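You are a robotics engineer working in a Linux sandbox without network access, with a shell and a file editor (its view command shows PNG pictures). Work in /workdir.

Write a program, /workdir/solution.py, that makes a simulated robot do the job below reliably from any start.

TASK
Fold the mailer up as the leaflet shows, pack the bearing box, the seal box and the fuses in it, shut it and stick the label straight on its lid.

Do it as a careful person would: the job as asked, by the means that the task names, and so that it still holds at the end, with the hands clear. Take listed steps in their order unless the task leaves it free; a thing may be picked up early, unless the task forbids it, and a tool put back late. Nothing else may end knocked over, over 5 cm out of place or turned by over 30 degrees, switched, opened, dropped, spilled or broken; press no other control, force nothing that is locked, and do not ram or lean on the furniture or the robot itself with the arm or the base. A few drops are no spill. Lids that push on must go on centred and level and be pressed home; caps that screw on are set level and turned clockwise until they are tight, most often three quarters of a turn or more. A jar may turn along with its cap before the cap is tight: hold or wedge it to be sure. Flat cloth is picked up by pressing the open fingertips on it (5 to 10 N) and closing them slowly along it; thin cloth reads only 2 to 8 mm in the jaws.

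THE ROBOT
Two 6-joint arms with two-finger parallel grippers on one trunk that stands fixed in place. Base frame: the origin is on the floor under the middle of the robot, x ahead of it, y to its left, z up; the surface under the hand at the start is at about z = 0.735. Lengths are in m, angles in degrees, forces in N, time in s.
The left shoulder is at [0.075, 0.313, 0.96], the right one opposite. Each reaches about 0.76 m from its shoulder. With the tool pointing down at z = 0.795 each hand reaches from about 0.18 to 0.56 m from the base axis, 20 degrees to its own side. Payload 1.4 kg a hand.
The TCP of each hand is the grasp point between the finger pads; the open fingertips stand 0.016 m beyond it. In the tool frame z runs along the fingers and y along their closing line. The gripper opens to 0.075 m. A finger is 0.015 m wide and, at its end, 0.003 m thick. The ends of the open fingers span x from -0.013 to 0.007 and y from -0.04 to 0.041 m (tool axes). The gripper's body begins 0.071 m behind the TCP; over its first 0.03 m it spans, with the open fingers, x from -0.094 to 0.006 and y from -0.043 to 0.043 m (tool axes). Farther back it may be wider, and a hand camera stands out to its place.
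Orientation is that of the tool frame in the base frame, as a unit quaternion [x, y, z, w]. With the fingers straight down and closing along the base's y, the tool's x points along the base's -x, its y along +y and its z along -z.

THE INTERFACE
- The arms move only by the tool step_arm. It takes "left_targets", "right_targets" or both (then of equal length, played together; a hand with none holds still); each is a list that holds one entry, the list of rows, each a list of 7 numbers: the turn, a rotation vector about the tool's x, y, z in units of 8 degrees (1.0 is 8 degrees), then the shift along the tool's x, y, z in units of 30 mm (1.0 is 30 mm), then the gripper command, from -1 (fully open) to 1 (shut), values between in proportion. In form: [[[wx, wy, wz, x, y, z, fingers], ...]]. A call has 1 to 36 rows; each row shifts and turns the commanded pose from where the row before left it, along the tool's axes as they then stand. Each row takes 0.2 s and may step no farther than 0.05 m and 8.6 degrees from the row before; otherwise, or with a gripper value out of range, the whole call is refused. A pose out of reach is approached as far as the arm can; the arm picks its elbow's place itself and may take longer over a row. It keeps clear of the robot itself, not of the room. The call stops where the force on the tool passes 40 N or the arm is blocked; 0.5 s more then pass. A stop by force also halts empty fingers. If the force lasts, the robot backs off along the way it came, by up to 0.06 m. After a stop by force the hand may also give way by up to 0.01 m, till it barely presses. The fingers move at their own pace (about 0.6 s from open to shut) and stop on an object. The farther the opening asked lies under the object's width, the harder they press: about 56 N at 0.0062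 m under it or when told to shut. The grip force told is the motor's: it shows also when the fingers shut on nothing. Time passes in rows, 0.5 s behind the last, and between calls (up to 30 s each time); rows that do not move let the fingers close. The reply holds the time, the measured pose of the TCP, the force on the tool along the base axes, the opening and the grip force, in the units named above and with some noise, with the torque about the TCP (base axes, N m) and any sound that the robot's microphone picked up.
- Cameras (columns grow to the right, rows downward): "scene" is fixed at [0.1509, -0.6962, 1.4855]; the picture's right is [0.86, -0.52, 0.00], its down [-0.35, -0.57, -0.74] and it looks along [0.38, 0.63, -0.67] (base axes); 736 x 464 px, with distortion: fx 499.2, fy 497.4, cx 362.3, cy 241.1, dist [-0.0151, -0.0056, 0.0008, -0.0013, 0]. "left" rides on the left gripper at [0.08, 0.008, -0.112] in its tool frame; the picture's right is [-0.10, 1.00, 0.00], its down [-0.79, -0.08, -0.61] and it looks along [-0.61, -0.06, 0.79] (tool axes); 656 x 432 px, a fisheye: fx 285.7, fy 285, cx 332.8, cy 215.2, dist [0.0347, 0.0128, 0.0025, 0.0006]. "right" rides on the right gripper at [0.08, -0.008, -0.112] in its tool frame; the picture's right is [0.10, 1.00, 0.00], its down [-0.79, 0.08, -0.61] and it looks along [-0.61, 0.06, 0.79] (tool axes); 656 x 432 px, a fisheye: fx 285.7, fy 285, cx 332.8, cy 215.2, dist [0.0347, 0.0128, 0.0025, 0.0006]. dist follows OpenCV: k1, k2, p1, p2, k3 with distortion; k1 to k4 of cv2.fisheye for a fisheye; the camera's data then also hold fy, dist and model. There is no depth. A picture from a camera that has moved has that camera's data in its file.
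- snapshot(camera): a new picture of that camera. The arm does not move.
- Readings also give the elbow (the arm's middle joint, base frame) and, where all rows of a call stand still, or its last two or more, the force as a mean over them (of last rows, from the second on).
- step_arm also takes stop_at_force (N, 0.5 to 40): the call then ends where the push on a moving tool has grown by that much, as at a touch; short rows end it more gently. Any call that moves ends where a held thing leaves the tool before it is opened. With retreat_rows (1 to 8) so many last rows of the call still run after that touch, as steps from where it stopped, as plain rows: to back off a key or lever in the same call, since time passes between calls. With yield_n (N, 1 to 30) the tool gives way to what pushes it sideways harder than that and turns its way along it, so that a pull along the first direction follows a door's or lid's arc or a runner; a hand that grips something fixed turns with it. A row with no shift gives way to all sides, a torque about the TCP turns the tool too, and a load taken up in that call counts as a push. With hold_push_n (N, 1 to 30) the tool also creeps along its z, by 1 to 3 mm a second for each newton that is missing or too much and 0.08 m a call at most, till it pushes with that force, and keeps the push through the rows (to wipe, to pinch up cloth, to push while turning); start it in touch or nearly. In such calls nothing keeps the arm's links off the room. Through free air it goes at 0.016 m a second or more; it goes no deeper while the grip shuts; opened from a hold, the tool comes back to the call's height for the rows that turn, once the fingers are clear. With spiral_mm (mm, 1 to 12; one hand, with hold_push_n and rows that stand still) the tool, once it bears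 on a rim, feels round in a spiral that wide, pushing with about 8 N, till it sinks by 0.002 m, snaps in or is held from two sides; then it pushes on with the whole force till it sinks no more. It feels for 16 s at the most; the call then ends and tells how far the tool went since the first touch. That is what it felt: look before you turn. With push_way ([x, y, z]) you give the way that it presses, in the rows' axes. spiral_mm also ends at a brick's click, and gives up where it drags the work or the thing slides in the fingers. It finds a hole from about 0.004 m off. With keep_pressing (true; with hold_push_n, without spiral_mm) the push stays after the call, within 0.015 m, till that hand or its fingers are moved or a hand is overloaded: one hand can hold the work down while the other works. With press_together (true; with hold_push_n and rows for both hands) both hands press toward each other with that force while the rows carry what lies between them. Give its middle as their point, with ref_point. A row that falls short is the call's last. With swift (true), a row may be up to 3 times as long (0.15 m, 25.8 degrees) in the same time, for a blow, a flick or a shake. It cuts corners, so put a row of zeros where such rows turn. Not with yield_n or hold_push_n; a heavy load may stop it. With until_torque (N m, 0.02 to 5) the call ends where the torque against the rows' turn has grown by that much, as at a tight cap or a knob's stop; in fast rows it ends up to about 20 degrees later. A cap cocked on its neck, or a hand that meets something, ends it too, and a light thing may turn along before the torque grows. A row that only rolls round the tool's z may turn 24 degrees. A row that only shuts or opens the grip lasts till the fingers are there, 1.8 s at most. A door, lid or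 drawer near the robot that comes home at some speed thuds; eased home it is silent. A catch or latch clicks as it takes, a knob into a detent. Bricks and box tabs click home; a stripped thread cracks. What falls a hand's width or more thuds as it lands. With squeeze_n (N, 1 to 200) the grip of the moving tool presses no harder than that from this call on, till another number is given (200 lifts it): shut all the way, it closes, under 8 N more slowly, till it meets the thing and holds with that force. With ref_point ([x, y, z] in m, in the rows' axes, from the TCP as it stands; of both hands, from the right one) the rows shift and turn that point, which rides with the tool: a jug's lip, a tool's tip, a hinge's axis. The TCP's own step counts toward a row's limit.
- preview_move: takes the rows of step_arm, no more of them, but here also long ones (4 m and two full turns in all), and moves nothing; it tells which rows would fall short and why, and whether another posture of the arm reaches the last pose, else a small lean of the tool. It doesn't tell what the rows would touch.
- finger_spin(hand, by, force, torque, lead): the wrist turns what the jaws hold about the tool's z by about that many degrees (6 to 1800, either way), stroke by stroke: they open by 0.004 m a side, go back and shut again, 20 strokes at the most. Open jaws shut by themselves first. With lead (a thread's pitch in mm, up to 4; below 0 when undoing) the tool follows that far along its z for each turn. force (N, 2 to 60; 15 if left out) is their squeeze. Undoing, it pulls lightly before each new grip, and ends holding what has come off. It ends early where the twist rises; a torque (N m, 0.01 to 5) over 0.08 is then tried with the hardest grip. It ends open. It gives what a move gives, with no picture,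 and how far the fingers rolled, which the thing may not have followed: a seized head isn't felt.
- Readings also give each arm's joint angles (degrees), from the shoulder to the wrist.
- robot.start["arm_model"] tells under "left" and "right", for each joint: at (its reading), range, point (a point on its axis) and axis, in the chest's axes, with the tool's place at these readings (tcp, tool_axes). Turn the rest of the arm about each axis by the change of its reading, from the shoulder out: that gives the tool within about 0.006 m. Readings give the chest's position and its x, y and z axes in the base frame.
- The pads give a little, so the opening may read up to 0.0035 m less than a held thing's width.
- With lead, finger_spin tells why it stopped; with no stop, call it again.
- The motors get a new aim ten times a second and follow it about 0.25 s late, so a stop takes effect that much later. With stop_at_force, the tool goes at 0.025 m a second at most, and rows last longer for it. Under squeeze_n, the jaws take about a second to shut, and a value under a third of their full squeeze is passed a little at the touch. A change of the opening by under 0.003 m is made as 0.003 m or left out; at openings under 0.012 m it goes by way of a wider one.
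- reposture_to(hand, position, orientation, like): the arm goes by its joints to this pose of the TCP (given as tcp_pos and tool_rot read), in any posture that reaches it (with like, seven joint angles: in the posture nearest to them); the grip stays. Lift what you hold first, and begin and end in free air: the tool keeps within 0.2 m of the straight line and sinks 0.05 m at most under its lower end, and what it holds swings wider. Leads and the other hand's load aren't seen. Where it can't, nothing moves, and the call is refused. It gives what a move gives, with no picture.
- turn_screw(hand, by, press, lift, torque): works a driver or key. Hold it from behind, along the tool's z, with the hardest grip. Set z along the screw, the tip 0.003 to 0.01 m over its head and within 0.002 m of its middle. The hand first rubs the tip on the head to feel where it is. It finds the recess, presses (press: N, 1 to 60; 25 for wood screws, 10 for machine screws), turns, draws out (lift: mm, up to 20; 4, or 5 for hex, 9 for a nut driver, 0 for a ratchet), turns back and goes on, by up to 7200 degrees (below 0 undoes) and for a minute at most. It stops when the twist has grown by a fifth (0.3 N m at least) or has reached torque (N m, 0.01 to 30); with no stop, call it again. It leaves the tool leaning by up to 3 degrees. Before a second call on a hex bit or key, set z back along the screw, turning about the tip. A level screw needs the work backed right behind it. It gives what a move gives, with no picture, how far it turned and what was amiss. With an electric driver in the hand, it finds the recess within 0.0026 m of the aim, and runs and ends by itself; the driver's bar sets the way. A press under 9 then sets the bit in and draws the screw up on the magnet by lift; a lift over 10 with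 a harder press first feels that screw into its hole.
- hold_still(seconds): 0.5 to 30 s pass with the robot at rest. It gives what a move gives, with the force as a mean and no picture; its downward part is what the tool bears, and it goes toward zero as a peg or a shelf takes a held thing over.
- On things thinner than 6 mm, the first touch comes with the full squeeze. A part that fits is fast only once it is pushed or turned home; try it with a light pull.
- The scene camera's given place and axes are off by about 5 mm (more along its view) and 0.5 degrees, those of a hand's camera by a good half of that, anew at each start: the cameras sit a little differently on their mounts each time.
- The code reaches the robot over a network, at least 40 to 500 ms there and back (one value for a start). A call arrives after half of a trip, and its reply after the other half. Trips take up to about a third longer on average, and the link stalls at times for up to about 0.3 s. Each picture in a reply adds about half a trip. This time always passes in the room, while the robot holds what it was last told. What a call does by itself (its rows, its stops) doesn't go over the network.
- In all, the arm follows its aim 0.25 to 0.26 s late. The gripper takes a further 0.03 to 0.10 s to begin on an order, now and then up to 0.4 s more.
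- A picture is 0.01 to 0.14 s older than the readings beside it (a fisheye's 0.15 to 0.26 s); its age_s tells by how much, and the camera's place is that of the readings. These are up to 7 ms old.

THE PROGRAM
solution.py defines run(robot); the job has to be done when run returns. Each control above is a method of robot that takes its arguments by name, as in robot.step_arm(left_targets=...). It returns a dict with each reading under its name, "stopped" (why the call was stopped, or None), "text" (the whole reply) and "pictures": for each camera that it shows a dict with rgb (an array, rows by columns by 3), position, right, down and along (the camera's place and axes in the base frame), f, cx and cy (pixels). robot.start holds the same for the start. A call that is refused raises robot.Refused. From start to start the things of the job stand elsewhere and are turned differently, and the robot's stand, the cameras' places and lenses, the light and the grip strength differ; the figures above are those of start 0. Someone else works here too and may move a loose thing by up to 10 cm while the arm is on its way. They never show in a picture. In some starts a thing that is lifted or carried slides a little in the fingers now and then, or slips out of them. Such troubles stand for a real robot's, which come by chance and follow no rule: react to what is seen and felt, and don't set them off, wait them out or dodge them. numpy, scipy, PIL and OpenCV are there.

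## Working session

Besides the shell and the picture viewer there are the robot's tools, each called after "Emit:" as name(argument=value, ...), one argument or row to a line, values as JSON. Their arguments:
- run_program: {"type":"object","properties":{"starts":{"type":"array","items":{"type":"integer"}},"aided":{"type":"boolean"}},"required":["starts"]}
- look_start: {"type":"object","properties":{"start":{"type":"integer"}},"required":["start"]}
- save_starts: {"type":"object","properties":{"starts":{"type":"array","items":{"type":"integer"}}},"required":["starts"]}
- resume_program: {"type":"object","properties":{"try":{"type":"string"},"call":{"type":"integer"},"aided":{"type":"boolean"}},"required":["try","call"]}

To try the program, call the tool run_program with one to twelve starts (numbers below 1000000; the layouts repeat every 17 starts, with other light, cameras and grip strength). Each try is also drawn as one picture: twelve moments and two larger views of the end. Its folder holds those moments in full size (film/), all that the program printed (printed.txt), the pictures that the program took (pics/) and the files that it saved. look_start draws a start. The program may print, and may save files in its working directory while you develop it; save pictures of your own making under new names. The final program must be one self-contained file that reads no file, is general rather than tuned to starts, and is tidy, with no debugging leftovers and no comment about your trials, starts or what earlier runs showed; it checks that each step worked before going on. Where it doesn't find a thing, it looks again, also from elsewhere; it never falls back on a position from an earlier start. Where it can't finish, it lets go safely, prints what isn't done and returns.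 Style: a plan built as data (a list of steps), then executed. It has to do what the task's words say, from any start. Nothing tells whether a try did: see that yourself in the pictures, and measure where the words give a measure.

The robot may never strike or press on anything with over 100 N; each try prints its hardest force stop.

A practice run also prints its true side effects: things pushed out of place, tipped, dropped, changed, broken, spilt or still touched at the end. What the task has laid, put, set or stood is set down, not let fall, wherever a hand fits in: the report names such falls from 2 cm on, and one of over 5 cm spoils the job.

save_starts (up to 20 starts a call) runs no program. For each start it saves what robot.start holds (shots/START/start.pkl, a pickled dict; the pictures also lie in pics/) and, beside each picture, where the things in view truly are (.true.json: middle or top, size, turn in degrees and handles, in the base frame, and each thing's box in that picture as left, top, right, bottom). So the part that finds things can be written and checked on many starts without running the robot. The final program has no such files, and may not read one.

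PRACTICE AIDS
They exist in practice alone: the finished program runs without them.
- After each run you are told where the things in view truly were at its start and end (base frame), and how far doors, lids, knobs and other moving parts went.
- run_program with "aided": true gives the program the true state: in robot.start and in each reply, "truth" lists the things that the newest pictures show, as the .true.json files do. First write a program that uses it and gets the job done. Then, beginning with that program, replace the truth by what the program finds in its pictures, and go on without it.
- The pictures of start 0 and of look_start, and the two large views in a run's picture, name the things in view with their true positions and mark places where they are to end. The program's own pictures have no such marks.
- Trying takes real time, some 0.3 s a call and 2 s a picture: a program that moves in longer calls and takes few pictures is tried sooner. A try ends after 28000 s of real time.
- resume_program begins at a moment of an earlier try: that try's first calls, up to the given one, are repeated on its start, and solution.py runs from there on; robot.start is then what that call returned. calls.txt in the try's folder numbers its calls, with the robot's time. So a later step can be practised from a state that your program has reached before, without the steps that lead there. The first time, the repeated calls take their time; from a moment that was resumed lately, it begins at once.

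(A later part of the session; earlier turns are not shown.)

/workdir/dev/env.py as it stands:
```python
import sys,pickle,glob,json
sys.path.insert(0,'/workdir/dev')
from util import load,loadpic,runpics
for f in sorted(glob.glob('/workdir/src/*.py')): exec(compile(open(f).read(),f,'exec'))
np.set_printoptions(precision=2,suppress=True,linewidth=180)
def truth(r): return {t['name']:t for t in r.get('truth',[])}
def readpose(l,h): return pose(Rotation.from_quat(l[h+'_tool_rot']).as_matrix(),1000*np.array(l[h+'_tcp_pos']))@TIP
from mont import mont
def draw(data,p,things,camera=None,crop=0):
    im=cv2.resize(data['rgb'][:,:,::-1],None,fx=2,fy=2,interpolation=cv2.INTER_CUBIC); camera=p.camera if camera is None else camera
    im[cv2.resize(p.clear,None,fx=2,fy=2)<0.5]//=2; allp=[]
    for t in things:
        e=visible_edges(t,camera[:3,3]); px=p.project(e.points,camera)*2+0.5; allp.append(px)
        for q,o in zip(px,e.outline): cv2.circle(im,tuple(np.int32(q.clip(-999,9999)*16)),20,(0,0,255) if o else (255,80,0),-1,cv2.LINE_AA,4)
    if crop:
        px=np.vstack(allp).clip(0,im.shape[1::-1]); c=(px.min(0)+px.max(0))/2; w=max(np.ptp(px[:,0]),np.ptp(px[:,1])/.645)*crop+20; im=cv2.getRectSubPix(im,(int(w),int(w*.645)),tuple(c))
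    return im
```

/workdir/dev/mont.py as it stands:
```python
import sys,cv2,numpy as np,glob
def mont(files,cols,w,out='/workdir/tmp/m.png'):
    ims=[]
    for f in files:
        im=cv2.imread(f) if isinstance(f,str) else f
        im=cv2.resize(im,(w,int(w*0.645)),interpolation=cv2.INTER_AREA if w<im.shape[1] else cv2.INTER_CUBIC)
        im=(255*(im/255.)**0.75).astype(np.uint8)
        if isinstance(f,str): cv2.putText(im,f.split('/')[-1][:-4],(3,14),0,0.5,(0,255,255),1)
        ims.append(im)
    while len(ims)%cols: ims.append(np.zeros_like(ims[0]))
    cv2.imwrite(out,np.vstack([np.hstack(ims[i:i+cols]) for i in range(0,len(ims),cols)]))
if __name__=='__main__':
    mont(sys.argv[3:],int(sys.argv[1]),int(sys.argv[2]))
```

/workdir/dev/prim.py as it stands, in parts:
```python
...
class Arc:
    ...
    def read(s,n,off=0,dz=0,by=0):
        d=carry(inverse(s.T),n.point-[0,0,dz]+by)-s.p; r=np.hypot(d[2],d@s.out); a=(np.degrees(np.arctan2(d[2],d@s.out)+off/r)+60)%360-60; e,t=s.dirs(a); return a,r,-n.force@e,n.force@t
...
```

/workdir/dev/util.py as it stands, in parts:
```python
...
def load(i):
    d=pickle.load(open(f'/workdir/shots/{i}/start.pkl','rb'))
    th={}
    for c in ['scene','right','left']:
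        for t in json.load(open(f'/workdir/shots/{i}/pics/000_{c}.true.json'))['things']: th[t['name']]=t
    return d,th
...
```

View /workdir/start0/pics/000_scene.png

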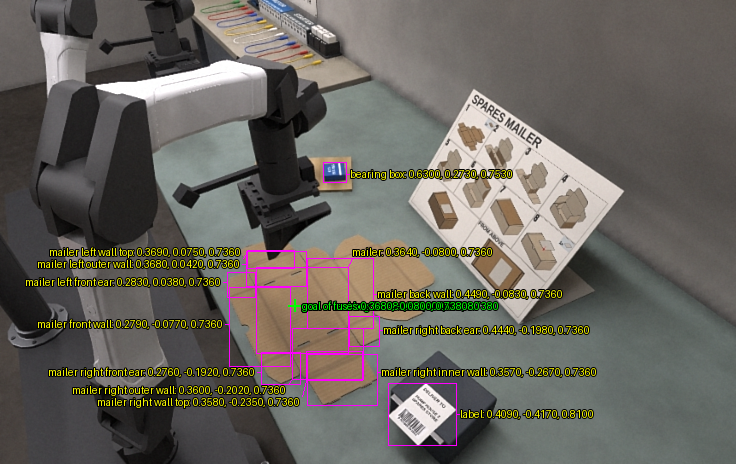

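```bash
cd /workdir && cat dev/util.py; python - <<'E'
exec(open('dev/env.py').read())
for i in range(17):
    s,th=load(i)
    f=lambda n:(np.round(np.array(th[n]['centre'][:2])*1000).astype(int).tolist()+[th[n]['yaw']]) if n in th else None
    print(i,f('mailer'),f('bearing box'),f('seal box'),f('fuses'),f('label'), np.round(s['chest position'],3))
E
cat runs/026*/printed.txt | cut -c1-400 | head -20
```

```text
import json,pickle,numpy as np,cv2
def load(i):
    d=pickle.load(open(f'/workdir/shots/{i}/start.pkl','rb'))
    th={}
    for c in ['scene','right','left']:
        for t in json.load(open(f'/workdir/shots/{i}/pics/000_{c}.true.json'))['things']: th[t['name']]=t
    return d,th
def loadpic(path):
    p=json.load(open(path[:-4]+'.json'))
    for k in ('position','right','down','along','dist'): p[k]=np.array(p[k],float)
    p['rgb']=cv2.imread(path)[:,:,::-1].copy()
    return p
def project(p,P):
    R=np.array([p['right'],p['down'],p['along']])
    c=(np.asarray(P)-p['position'])@R.T
    d=p['dist']
    if p['model']=='fisheye':
        r=np.hypot(c[...,0],c[...,1]); t=np.arctan2(r,c[...,2]); t2=t*t
        s=t*(1+t2*(d[0]+t2*(d[1]+t2*(d[2]+t2*d[3]))))/np.maximum(r,1e-9)
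        x,y=c[...,0]*s,c[...,1]*s
    else:
        x,y=c[...,0]/c[...,2],c[...,1]/c[...,2]; r2=x*x+y*y
        k=1+r2*(d[0]+r2*(d[1]+r2*d[4]))
        x,y=x*k+2*d[2]*x*y+d[3]*(r2+2*x*x),y*k+d[2]*(r2+2*y*y)+2*d[3]*x*y
    return np.stack([p['f']*x+p['cx'],p['fy']*y+p['cy']],-1)
def rect(p,c,psi,z,ur,vr,res):
    u=np.arange(ur[1],ur[0],-res); v=np.arange(vr[1],vr[0],-res)
    U,V=np.meshgrid(u,v,indexing='ij'); cs,sn=np.cos(psi),np.sin(psi)
    P=np.stack([c[0]+cs*U-sn*V,c[1]+sn*U+cs*V,np.full_like(U,z)],-1)
    m=project(p,P).astype(np.float32)
    return cv2.remap(p['rgb'],m[...,0],m[...,1],cv2.INTER_CUBIC)
import glob
from scipy.spatial.transform import Rotation as Rot
def runpics(run):
    L=pickle.load(open(f'/workdir/runs/{run}/log.pkl','rb'))
    files=[f for f in sorted(glob.glob(f'/workdir/runs/{run}/pics/*.png'),key=lambda f:int(f.split('/')[-1].split('_')[0])) if not f.split('/')[-1].startswith('000')]
    k=len(files)-sum('snap' in l for l in L); out=[]; last=None; prev=None
    for l in L:
        if 'snap' in l: out.append((l['snap'],files[k],last,prev,l)); k+=1
        else: prev=last; last=l
    return out
0 [364, -80, -92.0] [630, 273, 65.0] [562, 324, 54.0] [493, 375, 64.0] [409, -417, -79.0] [-0.    0.    0.96]
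1 [297, -127, -89.0] [470, 338, -153.0] [492, 255, -164.0] [514, 172, -154.0] [333, -483, -59.0] [0.   0.   0.96]
2 [222, -179, -77.0] [447, 289, 157.0] [398, 219, 146.0] [349, 148, 156.0] [309, -473, -59.0] [0.   0.   0.96]
3 [344, -24, -75.0] [376, 420, -172.0] [370, 334, 177.0] [364, 249, -173.0] [329, -431, -91.0] [0.   0.   0.96]
4 [356, -20, -53.0] [319, 258, -60.0] [401, 284, -71.0] [483, 309, -61.0] [398, -489, -67.0] [ 0.   -0.    0.96]
5 [444, -109, -116.0] [471, 217, -2.0] [491, 300, -13.0] [512, 383, -3.0] [482, -345, -122.0] [-0.    0.    0.96]
6 [439, -142, -107.0] [410, 249, -31.0] [469, 312, -42.0] [527, 375, -32.0] [410, -443, -107.0] [-0.   -0.    0.96]
7 [343, 21, -64.0] [547, 353, 85.0] [465, 378, 74.0] [383, 402, 84.0] [422, -311, -98.0] [ 0.   -0.    0.96]
8 [331, -167, -107.0] [310, 315, -121.0] [373, 257, -132.0] [436, 199, -122.0] [370, -475, -72.0] [ 0.   -0.    0.96]
9 [339, -245, -114.0] [480, 79, -15.0] [519, 156, -26.0] [558, 232, -16.0] [373, -547, -118.0] [-0.    0.    0.96]
10 [454, 63, -85.0] [583, 346, -51.0] [659, 385, -62.0] [735, 425, -52.0] [533, -298, -113.0] [-0.    0.    0.96]
11 [468, -93, -69.0] [540, 306, -159.0] [554, 221, -170.0] [568, 136, -160.0] [407, -498, -78.0] [-0.   -0.    0.96]
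12 [391, -77, -119.0] [249, 307, -106.0] [324, 267, -117.0] [400, 226, -107.0] [315, -449, -84.0] [-0.    0.    0.96]
13 [387, -134, -59.0] [263, 357, -112.0] [334, 309, -123.0] [405, 261, -113.0] [338, -472, -64.0] [0.   0.   0.96]
14 [375, -109, -113.0] [534, 243, 80.0] [454, 275, 69.0] [375, 306, 79.0] [360, -468, -83.0] [-0.    0.    0.96]
15 [330, -163, 21.0] [374, 251, -47.0] [448, 296, -58.0] [521, 340, -48.0] [351, -415, -105.0] [0.   0.   0.96]
16 [355, 48, -73.0] [340, 420, -120.0] [404, 362, -131.0] [467, 304, -121.0] [427, -320, -95.0] [-0.   -0.    0.96]
[6] pinch front wall |-3 d-8.6 z0.4 w50.8 N25 g12 ( M[-2 0 2] 0 t0) |41 d-5.6 z4.8 w50.4 N19 g16 (fw=43 M[-2 0 1] 0 t0) |40 d-5.6 z4.8 w50.4 N19 g16 (fw=43 M[-2 0 1] 0 t0) fw=43 M[-2 0 1] 0 t0
[8] snap fw=16 M[ 1 -2  2] -1 t0
[19] sweep |35:36 r59 R3 T3.4 (34) |60:56 r59 R-2 T5.1 (54) |90:98 r60 R-4 T3.0 (98) |120:121 r61 R1 T3.6 (119) |140:139 r62 R1 T4.6 (136) |155:146 r62 R3 T9.4 (143) |155:148 r63 R2 T12.8 (145) fw=145 lfe=-24 rfe=-24 M[0 0 1] 1 t0
[20] snap fw=146 lfe=-24 rfe=-24 M[0 0 1] 1 t0
[21] waited r[-11 -37 34] d[1 8 7] F[4.5 -0.4 -11.7] l[7 40 1] d[-5 0 -3] F[-1.9 1.2 -22.5] fw=147 lfe=-28 rfe=-28 M[0 0 1] 1 t0
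[26] snap fw=75 lfe=-12 rfe=-12 M[0 0 2] 1 t0
   >> stopped in row 9 (right hand): the held thing left the tool; the commanded pose is now the measured one
TROUBLE stopped in row 9 (right hand): the held thing left the tool; the commanded pose is now the measured one
[32] stop l[-19 232 148] d[0 0 0] F[0.2 -0.6 -0.3] r[82 -105 23] d[0 0 0] F[0.7 -0.1 -0.9] bw=17 fw=75 lfe=-12 rfe=-12 M[4 0 18] 0 t17
[35] snap bw=17 fw=75 rfe=-12 M[ 4  0 18] 0 t17
```

```bash
cd /workdir && for r in 034 035 038 039 042 048; do echo "#### $r"; cut -c1-260 runs/${r}*/printed.txt | head -48; done
```

```text
#### 034
[8] pinch right back ear |-3 d2.5 z1.4 w57.2 N11 g3 |-3 d-3.2 z1.8 w51.5 N15 g9 |38 d-3.5 z2.7 w48.2 N11 g8 |38 d-3.0 z3.0 w47.9 N11 g8 fw=75 rbe=41 rfe=-12
[14] round 158 r41 R0.4 T1.8 r[85 -53 20] d[2 4 0] F[-0.1 0.3 -1.9] fw=75 lfe=-12 rbe=157
[17] snap fw=75 lfe=-12 rbe=84
[21] gripped r[85 -90 22] d[0 0 -2] F[0.1 -0. 1.3] w2.2 fw=75 lfe=-12 rbe=90
[22] raised r[49 -90 36] d[-4 -1 -1] F[-1.8 -0.1 -2.9] w2.2 bw=57 fw=75 lfe=-12 rbe=89 M[-4 1 1] -2 t0
[26] round 156 r38 R-0.4 T3.9 l[59 57 39] d[4 0 6] F[2. -2. -3.2] bw=57 lbe=165 rbe=91 M[-7 -3 1] 0 t0
[30] snap bw=28 lbe=87 lfe=-12 rbe=84 M[-6  0  1] 0 t0
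[35] ear l[-44 54 36] d[1 -9 4] F[0.1 0.6 -2.6] w2.2 fw=88 lbe=87 lfe=157 rbe=84 rfe=-12
[38] snap fw=86 lbe=87 lfe=81 rbe=84 rfe=-12
   >> stopped in row 14 (right hand): the held thing left the tool; the commanded pose is now the measured one
TROUBLE stopped in row 14 (right hand): the held thing left the tool; the commanded pose is now the measured one
[42] stop l[3 112 8] d[0 0 0] F[0.1 -0. 0.3] r[-48 -116 32] d[0 0 0] F[-0. 0.5 -0.8] w7.6 fw=89 lbe=87 lfe=81 rfe=20
[45] snap fw=89 lbe=87 lfe=81 rbe=83 rfe=29 M[-9  0  2] 3 t0
#### 035
[4] snap bw=25 fw=82 lbe=87 lfe=81 lwt=1 rfe=12 M[5 0 2] 5 t0
[9] ear r[-43 -65 31] d[2 -2 0] F[0. 0.2 -0.6] w2.2 fw=89 lbe=87 lfe=81 low=1 lwt=1 rbe=83 rfe=154 M[-1 -2 3] -0 t1
[12] snap fw=86 lbe=87 lfe=81 lwt=1 rbe=83 rfe=80 M[-1 -3  2] -0 t0
[16] tipped r[-28 -113 26] d[-1 -1 -2] F[0.3 -0.3 0.2] w2.2 bw=25 fw=85 lfe=81 rbe=83 rfe=88 riw=1 row=39 rwt=2 M[-4 -24 64] 2 t41
[17] snap bw=25 fw=85 lfe=81 rbe=83 rfe=88 riw=1 row=39 rwt=2 M[ -4 -24  64] 2 t41
[19] snap bw=25 fw=85 lfe=81 rbe=83 rfe=80 riw=1 row=16 rwt=1 M[-2  2  2] 1 t0
[23] tipped l[-33 121 21] d[-6 9 -7] F[0.6 -1.3 0.9] w2.2 bw=24 fw=82 lbe=86 lfe=85 low=37 lwt=2 rfe=80 M[-10 30 61] -6 t39
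[24] snap bw=24 fw=82 lbe=86 lfe=84 low=37 lwt=2 rfe=80 M[-10  30  61] -6 t39
[26] snap bw=24 fw=82 lbe=86 lfe=81 low=15 lwt=1 rfe=80 riw=1 M[-8  3 24] -4 t24
#### 038
[3] snap lbe=86 lfe=82 low=16 row=16
[5] gripped r[62 -88 33] d[-5 2 -3] F[0.6 -0.2 3.2] w2.2 bw=35 fw=85 rbe=90 rfe=80
[7] raised r[23 -92 24] d[-11 2 -6] F[6.5 0.8 -14. ] w2.2 bw=90 rbe=77 M[-9 1 2] -1 t0
[10] snap  M[-9  1  2] -1 t0
[13] up l[-14 123 106] d[1 -5 4] F[-0.4 -0.3 1.1] liw=7 low=69 lwt=8
[14] (90, 108) g0 l[-16 82 111] d[-1 -8 3] F[-0.5 -1.1 0.6] lfe=90 lwt=9 row=14
[15] (70, 104) g0 l[-17 64 106] d[-2 -6 2] F[0.3 -2.2 -1.9] liw=14 lwt=24
[16] (52, 88) g0 l[-18 44 90] d[-3 -8 2] F[0.3 -0.2 -1.8] low=90 lwt=51
[17] (42, 62) g0 l[-19 43 56] d[-4 1 -6] F[-0.8 1.1 -0.9] lbe=89 liw=11 low=85 lwt=93
[18] (48, 40) g1 l[-19 50 37] d[-4 2 -3] F[0. 1.8 -1.9] liw=42 lwt=86
[19] (62, 26) g0 l[-19 71 21] d[-4 9 -5] F[-0.2 2.1 -0.4] liw=62 low=89 lwt=98 M[0 0 1] -1 t0
[20] (74, 20) g1 l[-15 77 21] d[0 3 1] F[0.2 2.4 -1.7] rbe=74 rfe=78 row=12 M[2 5 1] -2 t0
[21] (80, 18) g0 l[-12 78 23] d[3 -2 5] F[0.3 0.9 -1.2] liw=61 M[4 7 1] -3 t0
[22] (90, 18) g56 l[-16 95 22] d[-1 5 4] F[1.4 -1.5 -3.7] w8.6 liw=102 lwt=79 M[3 4 2] -2 t0
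[23] (90, 18) g56 l[-16 95 22] d[-1 5 4] F[1.4 -1.5 -3.7] w8.6 M[3 4 2] -2 t0
[24] snap  M[3 4 2] -2 t0
[25] open l[-16 91 20] d[-1 1 2] F[0.8 -0.6 -1.8] liw=100 M[3 4 1] -2 t0
[29] snap  M[3 4 1] -2 t0
   >> heard: click, click
[33] snap lwt=80
#### 039
[3] snap lfe=90 liw=99 low=90 lwt=80 rbe=75 rfe=78 row=12
[9] up r[-14 -125 104] d[1 3 2] F[0.2 1. -0.1] rfe=87 riw=7 row=69 rwt=8 M[0 -3 3] 0 t1
[10] (90, 108) g0 r[-15 -87 107] d[0 3 -1] F[-0.1 1.2 0.5] rfe=90 row=90 rwt=9 M[0 -3 3] 0 t1
[11] (70, 104) g0 r[-16 -71 100] d[-1 -1 -4] F[-0.3 2.1 -0.8] riw=14 rwt=26 M[0 -3 2] 0 t0
[12] (52, 88) g0 r[-17 -55 85] d[-2 -3 -3] F[0.2 1.5 -2. ] rbe=90 rwt=52 M[-1 -3 1] 0 t0
[13] (42, 62) g0 r[-17 -48 58] d[-2 -6 -4] F[-0.3 0.3 -2. ] w68.8 riw=12 rwt=86 M[-1 -3 1] 0 t0
[14] (48, 40) g1 r[-16 -53 36] d[-1 -5 -4] F[-0.2 -1.1 -1.9] w68.8 riw=27 rwt=99 M[-1 -3 1] 0 t0
[15] (62, 26) g0 r[-16 -67 24] d[-1 -5 -2] F[0.3 -1. -2.5] riw=52 M[-1 -3 1] 0 t0
[16] (74, 20) g1 r[-15 -76 20] d[0 -2 0] F[0.7 -2.1 -2.9] riw=65 rwt=96 M[-1 -4 1] 0 t0
[17] (90, 20) g57 r[-14 -94 20] d[1 -4 0] F[0.3 0.8 -4.5] w8.6 riw=108 rwt=72 M[0 -4 1] 0 t0
[18] (90, 20) g56 r[-14 -94 20] d[1 -4 0] F[0.3 0.8 -4.5] w8.6 M[0 -4 1] 0 t0
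[19] snap lbe=90 M[ 0 -4  1] 0 t0
[20] open r[-23 -96 13] d[-8 -6 -7] F[0. 0.5 -0.9] riw=101 rwt=78 M[0 -4 2] 0 t0
[24] snap bw=86 fw=87 M[ 0 -4  2] 0 t0
[28] snap 
   >> the left forearm leant on something, up to 9 N
   >> the left forearm leant on something, up to 9 N
[33] round 190 r36 R-0.7 T0.6 r[69 -46 147] d[21 4 16] F[0.6 0.6 -0.9] liw=97 lwt=83 riw=99 rlw=3 rwt=80 M[-22 3 52] -11 t33
   >> the left forearm leant on something, up to 8 N
   >> the left forearm leant on something, up to 5 N
[38] snap bw=91 M[-28  -1   1] -11 t0
   >> heard: click, click
[44] round 196 r38 R0.7 T-0.8 l[61 45 152] d[23 -5 22] F[-1. 0.4 0.5] fw=89 l=4 M[-20 -14 3] 8 t1
[49] snap l=1 M[-34   5   1] 15 t0
[53] tuck r[37 -10 176] d[2 0 -1] F[-0.4 -0.3 -4.2] w2.2 l=5 tf=65 M[5 0 3] 0 t1
[54] snap  M[5 0 3] 0 t1
[55] lid r[-6 -10 167] d[-2 0 -4] F[0.3 0.4 -4. ] w2.2 l=24 tf=42 M[4 0 1] 0 t0
[56] snap  M[4 0 1] 0 t0
[60] snap l=9 tf=32 M[5 0 1] 0 t0
#### 042
[3] snap bw=86 fw=90 lfe=90 liw=98 lwt=81 rbe=90 riw=99 rlw=83 row=90 rwt=80
   >> heard: click, click
[6] clamp l[-58 50 42] d[-1 0 3] F[0.3 -0.5 -12.5] w2.5 bw=89 lbe=90 llw=94 low=90
[8] slid r[50 -56 131] d[11 2 6] F[0.7 1.9 -1. ] l=-4 rlw=154
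[9] flat r[55 -48 127] d[-3 -1 4] F[0.2 0.8 -0.9] w6.8 l=-1 rlw=172
[15] snap rlw=96
[18] tuck r[42 -22 182] d[1 -2 1] F[-0.3 -1. -3.2] w2.2 l=4 tf=61 M[2 0 4] 0 t3
[19] snap  M[2 0 4] 0 t3
[20] lid r[-6 -20 173] d[-2 0 0] F[1. 0.8 -4.9] w2.2 bw=91 l=21 tf=41 M[2 0 1] 0 t0
[21] snap  M[2 0 1] 0 t0
[25] snap l=7 tf=30 M[2 1 1] 0 t0
[27] top l[-1 96 63] d[-1 6 0] F[0.3 -2.1 -21.4] M[0 0 9] 0 t5
[30] shut18,65 r[13 1 163] d[24 -9 -6] F[-1.4 -0.3 -1.9] l=24
[31] snap 
[32] shut30,90 r[-15 6 144] d[14 -4 4] F[0.5 -0.2 -3.7] l=42
[33] snap 
[34] shut45,113 r[-39 11 110] d[-2 1 1] F[4.7 -0.7 -3.9] l=66
[35] snap 
[36] shut60,113 r[-46 11 86] d[1 1 4] F[5.9 -0.2 -3.2] l=80
[37] snap 
[38] shut70,110 r[-42 9 72] d[9 -1 8] F[4.2 0. -2.1] l=87 M[6 4 1] 4 t0
[39] snap  M[6 4 1] 4 t0
[40] shut76,107 r[-41 9 69] d[11 -1 16] F[5.9 1.6 -4.8] l=89 tf=23 M[7 4 1] 5 t0
[41] snap  M[7 4 1] 5 t0
   >> right hand out of reach, approached as far as the arm can: row 9 (row 9: the arm would meet the robot's body; short by 0.003 m and 0.0 degrees)
TROUBLE a place was out of reach
[42] stop l[-3 94 63] d[-3 4 -1] F[-1.3 -1.4 -20.1] r[-67 13 76] d[0 0 0] F[1.4 0.9 -1.7] l=80 tf=25 M[7 4 2] 5 t0
[45] snap rfe=90 M[7 4 2] 5 t0
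#### 048
[3] snap fw=90 lfe=90 liw=98 llw=94 low=90 lwt=81 l=2 rlw=95 rwt=81 tf=53
[6] stop l[63 47 0] d[-1 2 0] F[0.3 -0.5 -13. ] bw=90 M[-2 0 1] 1 t0
[9] shut(6, 85) r[1 26 169] d[-2 1 -1] F[-1.7 -0.6 1.3] l=12 tf=81 M[-2 0 1] 1 t0
[10] snap rbe=90 riw=99 M[-2  0  1] 1 t0
[11] shut(6, 105) r[8 25 159] d[-1 0 2] F[0. -0.2 -1.5] w46.8 bw=91 l=9 tf=103 M[-2 0 1] 1 t0
[12] snap  M[-2  0  1] 1 t0
[13] shut(14, 112) r[-4 26 149] d[-2 1 3] F[-0.3 -0.1 -3. ] w35.6 l=17 tf=111 M[-2 0 1] 1 t0
[14] snap  M[-2  0  1] 1 t0
[15] shut(30, 114) r[-31 25 121] d[-9 0 -4] F[0.4 -0.3 -2.8] l=33 M[-2 0 1] 1 t0
[16] snap  M[-2  0  1] 1 t0
[17] shut(46, 114) r[-41 23 99] d[-5 -2 -3] F[1.3 -0.1 -2.1] l=47 tf=113 M[-2 0 1] 1 t0
[18] snap  M[-2  0  1] 1 t0
[19] shut(58, 114) r[-45 23 80] d[-2 -2 -2] F[1.9 -0.2 -1.3] l=57 tf=117 M[-2 0 1] 1 t0
[20] snap  M[-2  0  1] 1 t0
[21] shut(66, 112) r[-47 24 74] d[-1 -1 3] F[2.8 -0. -2.6] l=61 M[-2 0 1] 1 t0
[22] snap  M[-2  0  1] 1 t0
[23] shut(69, 108) r[-49 23 67] d[0 -2 0] F[3. -0. -4.] l=66 tf=113 M[-2 0 1] 1 t0
[24] snap  M[-2  0  1] 1 t0
[25] lid r[-27 24 84] d[-1 -1 2] F[-0.8 0.1 -7. ] fw=88 l=74 tf=100 M[-2 0 2] 1 t1
[29] snap rfe=90 row=90 M[-4  0  1] 2 t0
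[34] snap 
[36] press r[-47 -1 57] d[-5 -1 -4] F[0.3 -0.3 -0.8] l=91 tf=88
[37] snap 
[38] press r[-47 -1 57] d[-5 -1 -4] F[0.2 -0.3 -3.9]
[39] snap 
[40] press r[-47 -1 57] d[-5 -1 -4] F[0.1 -0.3 -10. ]
[41] snap 
[45] snap 
[49] snap 
```

```bash
cd /workdir && for r in 036 037; do echo "#### $r"; tail -7 runs/${r}*/solution.py | cut -c1-300; cut -c1-220 runs/${r}*/printed.txt | head -12; done; echo; tail -22 runs/047*/printed.txt | cut -c1-200 | head -0; head -12 runs/047*/printed.txt | cut -c1-220; cut -c1-200 runs/054*/printed.txt; sed -n 1,12p runs/055*/calls.txt | cut -c1-200
```

```text
#### 036
    H.move(pace=5,**{h:[tipped(a) for a in np.linspace(tip,0,10)]+[at(20)]*3+[at(20,45)]}); b.expect({h+' outer wall':18}); b.snap(h)
FOLDS={'front wall':82,'left front ear':81,'right front ear':80,'back wall':24,'left back ear':87,'right back ear':84,'left outer wall':15,'right outer wall':15}
AT=[351,-82,0]
def exp(b):
    b.snap(); hold(b,'left',u=0,v=68,out=22,back=10,N=12); b.snap()
    raise_back(b,'right',72,52,keep=3)(); unhold(b,'left',80); park(b,'left'); b.snap(); release=raise_back(b,'right',91,56,keep=12,share=0,ear=76); b.snap()
    roll(b,'left'); release(); b.snap(); b.hands.wait(0.5)
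[3] snap bw=24 fw=82 lbe=86 lfe=81 low=15 lwt=1 rfe=80 riw=1 rwt=1 M[ 0  0 24] 0 t24
[8] snap bw=27 fw=91 lbe=86 lfe=86 low=26 lwt=1 riw=1 row=9 rwt=1 M[ 33 -40  40] -9 t25
[10] gripped r[69 -103 63] d[-3 -13 29] F[1.8 2.1 -12.2] w6.1 fw=89 lbe=86 lfe=90 low=16 lwt=1 rbe=83 rfe=87 row=65 rwt=28 M[9 5 10] 4 t5
   >> stopped in row 10 (right hand): the force on the tool passed its limit at 50 N (the readings are from after the stop); the commanded pose is now the measured one
TROUBLE stopped in row 10 (right hand): the force on the tool passed its limit at 50 N (the readings are from after the stop); the commanded pose is now the measured one
[11] stop l[-44 93 31] d[0 0 0] F[0.5 -0.7 -1.3] w8.3 r[31 -97 80] d[0 0 0] F[-0.6 0.1 1.6] w2.5 fw=88 lbe=86 lfe=83 low=11 lwt=1 rbe=87 rfe=89 riw=1 row=84 M[-5 -1 18] -5 t11
[14] snap fw=88 lfe=82 low=11 lwt=1 rbe=87 rfe=89 riw=1 row=84 M[-4  0 18] -5 t11
#### 037
    H.move(pace=5,**{h:[tipped(a) for a in np.linspace(tip,0,10)]+[at(20)]*3+[at(20,45)]}); b.expect({h+' outer wall':18}); b.snap(h)
FOLDS={'front wall':75,'left front ear':-12,'right front ear':-12,'back wall':28,'left back ear':87,'right back ear':84}
def exp(b):
    park(b,'left'); b.snap(); raise_back(b,'right',88,54,share=0,keep=3)(); b.snap('right')
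    front_ear(b,'left'); b.snap('left'); front_ear(b,'right'); b.snap('right'); tip_side(b,'right'); tip_side(b,'left'); park(b,'left'); b.snap()
    release=raise_back(b,'right',91,56,keep=12,share=0,ear=76); b.snap()
    roll(b,'left'); release(); b.snap(); b.hands.wait(0.5)
[4] snap bw=28 fw=75 rbe=84 rfe=-12
[6] gripped r[68 -88 35] d[-3 2 0] F[0.7 -0.3 2.1] w2.2 bw=28 fw=75 rbe=90 rfe=-12 M[1 2 2] -1 t0
[7] raised r[29 -90 27] d[-6 0 -4] F[2.3 -0.1 -4.5] w2.2 bw=87 fw=75 rbe=89 rfe=-12 M[-2 1 1] -2 t0
[9] snap bw=38 fw=75 rbe=84 rfe=-12 M[1 2 1] -1 t0
[14] ear l[-48 55 32] d[-3 -7 0] F[0.1 0.7 0.5] w2.2 fw=87 lbe=87 lfe=158 rbe=84 rfe=-12 M[-3 1 2] 1 t0
[17] snap fw=86 lbe=87 lfe=82 rbe=84 rfe=-12 M[-3  1  1] 1 t0
[22] ear r[-46 -64 33] d[-1 -2 1] F[0.2 0.2 -0.5] w2.2 fw=88 lbe=87 lfe=82 low=1 rbe=84 rfe=154 M[-2 -1 3] 0 t1
[25] snap fw=86 lbe=87 lfe=82 rbe=84 rfe=80 M[-2 -1  2] 0 t0
[29] tipped r[-29 -112 26] d[-2 1 -2] F[0.2 -2.2 2.2] w2.2 bw=36 fw=86 lfe=81 rbe=83 rfe=89 riw=1 row=40 rwt=2 M[-4 -23 64] 1 t41
[30] snap bw=36 fw=86 lfe=81 rbe=83 rfe=89 riw=1 row=40 rwt=2 M[ -4 -23  64] 1 t41
[32] snap bw=35 fw=85 lfe=81 rbe=83 rfe=80 riw=1 row=16 rwt=1 M[-5  1  1] 2 t0
[36] tipped l[-31 115 27] d[-4 3 -1] F[0.6 -0.7 -0.6] w2.2 bw=35 fw=84 lbe=86 lfe=86 low=40 lwt=1 rfe=80 riw=1 M[-7 23 63] -4 t41

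[3] snap fw=90 lfe=90 liw=98 llw=94 low=90 lwt=81 l=2 rlw=95 rwt=81 tf=53
[6] stop l[63 47 0] d[-1 2 0] F[0.2 -0.6 -13.4] bw=90 M[-3 0 1] 1 t0
[9] shut(6, 85) r[2 25 169] d[-1 0 0] F[-0.9 -0.2 -0.5] w57.2 l=12 tf=79 M[-3 0 1] 1 t0
[10] snap rbe=90 riw=99 M[-3  0  1] 1 t0
[11] shut(6, 105) r[9 25 160] d[1 0 3] F[0.5 -0. -2.7] w46.8 l=9 tf=102 M[-3 0 1] 1 t0
[12] snap  M[-3  0  1] 1 t0
[13] shut(14, 112) r[-1 25 149] d[0 0 3] F[-0.3 -0.1 -3.1] bw=91 l=16 tf=115 M[-3 0 1] 1 t0
[14] snap  M[-3  0  1] 1 t0
[15] shut(30, 114) r[-26 25 123] d[-4 0 -2] F[-0.1 -0.2 -3.2] l=30 tf=117 M[-3 0 1] 1 t0
[16] snap  M[-3  0  1] 1 t0
[17] shut(46, 114) r[-37 23 100] d[-1 -2 -2] F[-0.6 -0.4 -1.2] l=45 M[-2 0 1] 1 t0
[18] snap  M[-2  0  1] 1 t0
[3] snap bw=91 fw=89 liw=98 low=90 lwt=81 l=91 riw=99 rlw=95 row=90 rwt=81 tf=88
[10] laid r[-25 -20 74] d[2 0 4] F[-1.6 -1. 2.7]
[13] snap llw=93 M[-2  0  1] 0 t0
    [[0.402, -0.09, 0.805], [0.06, 0.08, 0.0], -88.0, 8, [0.794, 0.816]]
[14] open r[-27 -21 73] d[0 -1 1] F[0.2 0.1 0.4] M[-3 0 1] 0 t0
[17] snap  M[-3  0  1] 0 t0
    [[0.399, -0.09, 0.801], [0.06, 0.08, 0.0], -88.0, 3, [0.794, 0.808]]
[18] away r[-44 -19 77] d[2 1 5] F[-2.5 -1.8 3.8] M[-3 0 1] 0 t0
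[21] snap  M[-3  0  1] 0 t0
    [[0.398, -0.09, 0.796], [0.06, 0.08, 0.0], -88.0, 3, [0.794, 0.797]]
[22] away r[-72 -20 78] d[4 0 6] F[-1.7 -1.2 2.7] M[-3 0 1] 0 t0
[25] snap rfe=90 M[-3  0  1] 0 t0
    [[0.398, -0.09, 0.796], [0.06, 0.08, 0.0], -88.0, 3, [0.794, 0.797]]
[26] up r[-71 -21 126] d[5 -1 6] F[-4.1 -2.9 4.7] M[-3 0 1] 0 t0
[29] snap  M[-3  0  1] 0 t0
    [[0.398, -0.09, 0.796], [0.06, 0.08, 0.0], -88.0, 3, [0.794, 0.797]]
[31] free r[-71 -20 126] d[5 0 6] F[-3.8 -2.8 4.3] lfe=90 M[-3 0 1] 0 t0
[34] snap  M[-3  0  1] 0 t0
    [[0.398, -0.09, 0.794], [0.06, 0.08, 0.0], -88.0, 2, [0.792, 0.796]]
[47] done r[-53 -288 184] d[5 0 4] F[-0.1 0.9 -5. ] M[-3 0 1] 0 t0
[50] snap  M[-3  0  1] 0 t0
    [[0.398, -0.09, 0.794], [0.06, 0.08, 0.0], -88.0, 2, [0.792, 0.796]]
1 3.1 s step_arm
2 5.8 s step_arm
3 7.0 s hold_still
4 7.2 s snapshot
5 7.5 s snapshot
6 7.8 s snapshot
7 11.8 s step_arm
8 13.0 s hold_still
9 13.2 s snapshot
10 16.9 s step_arm
11 18.1 s hold_still
12 18.4 s snapshot
```

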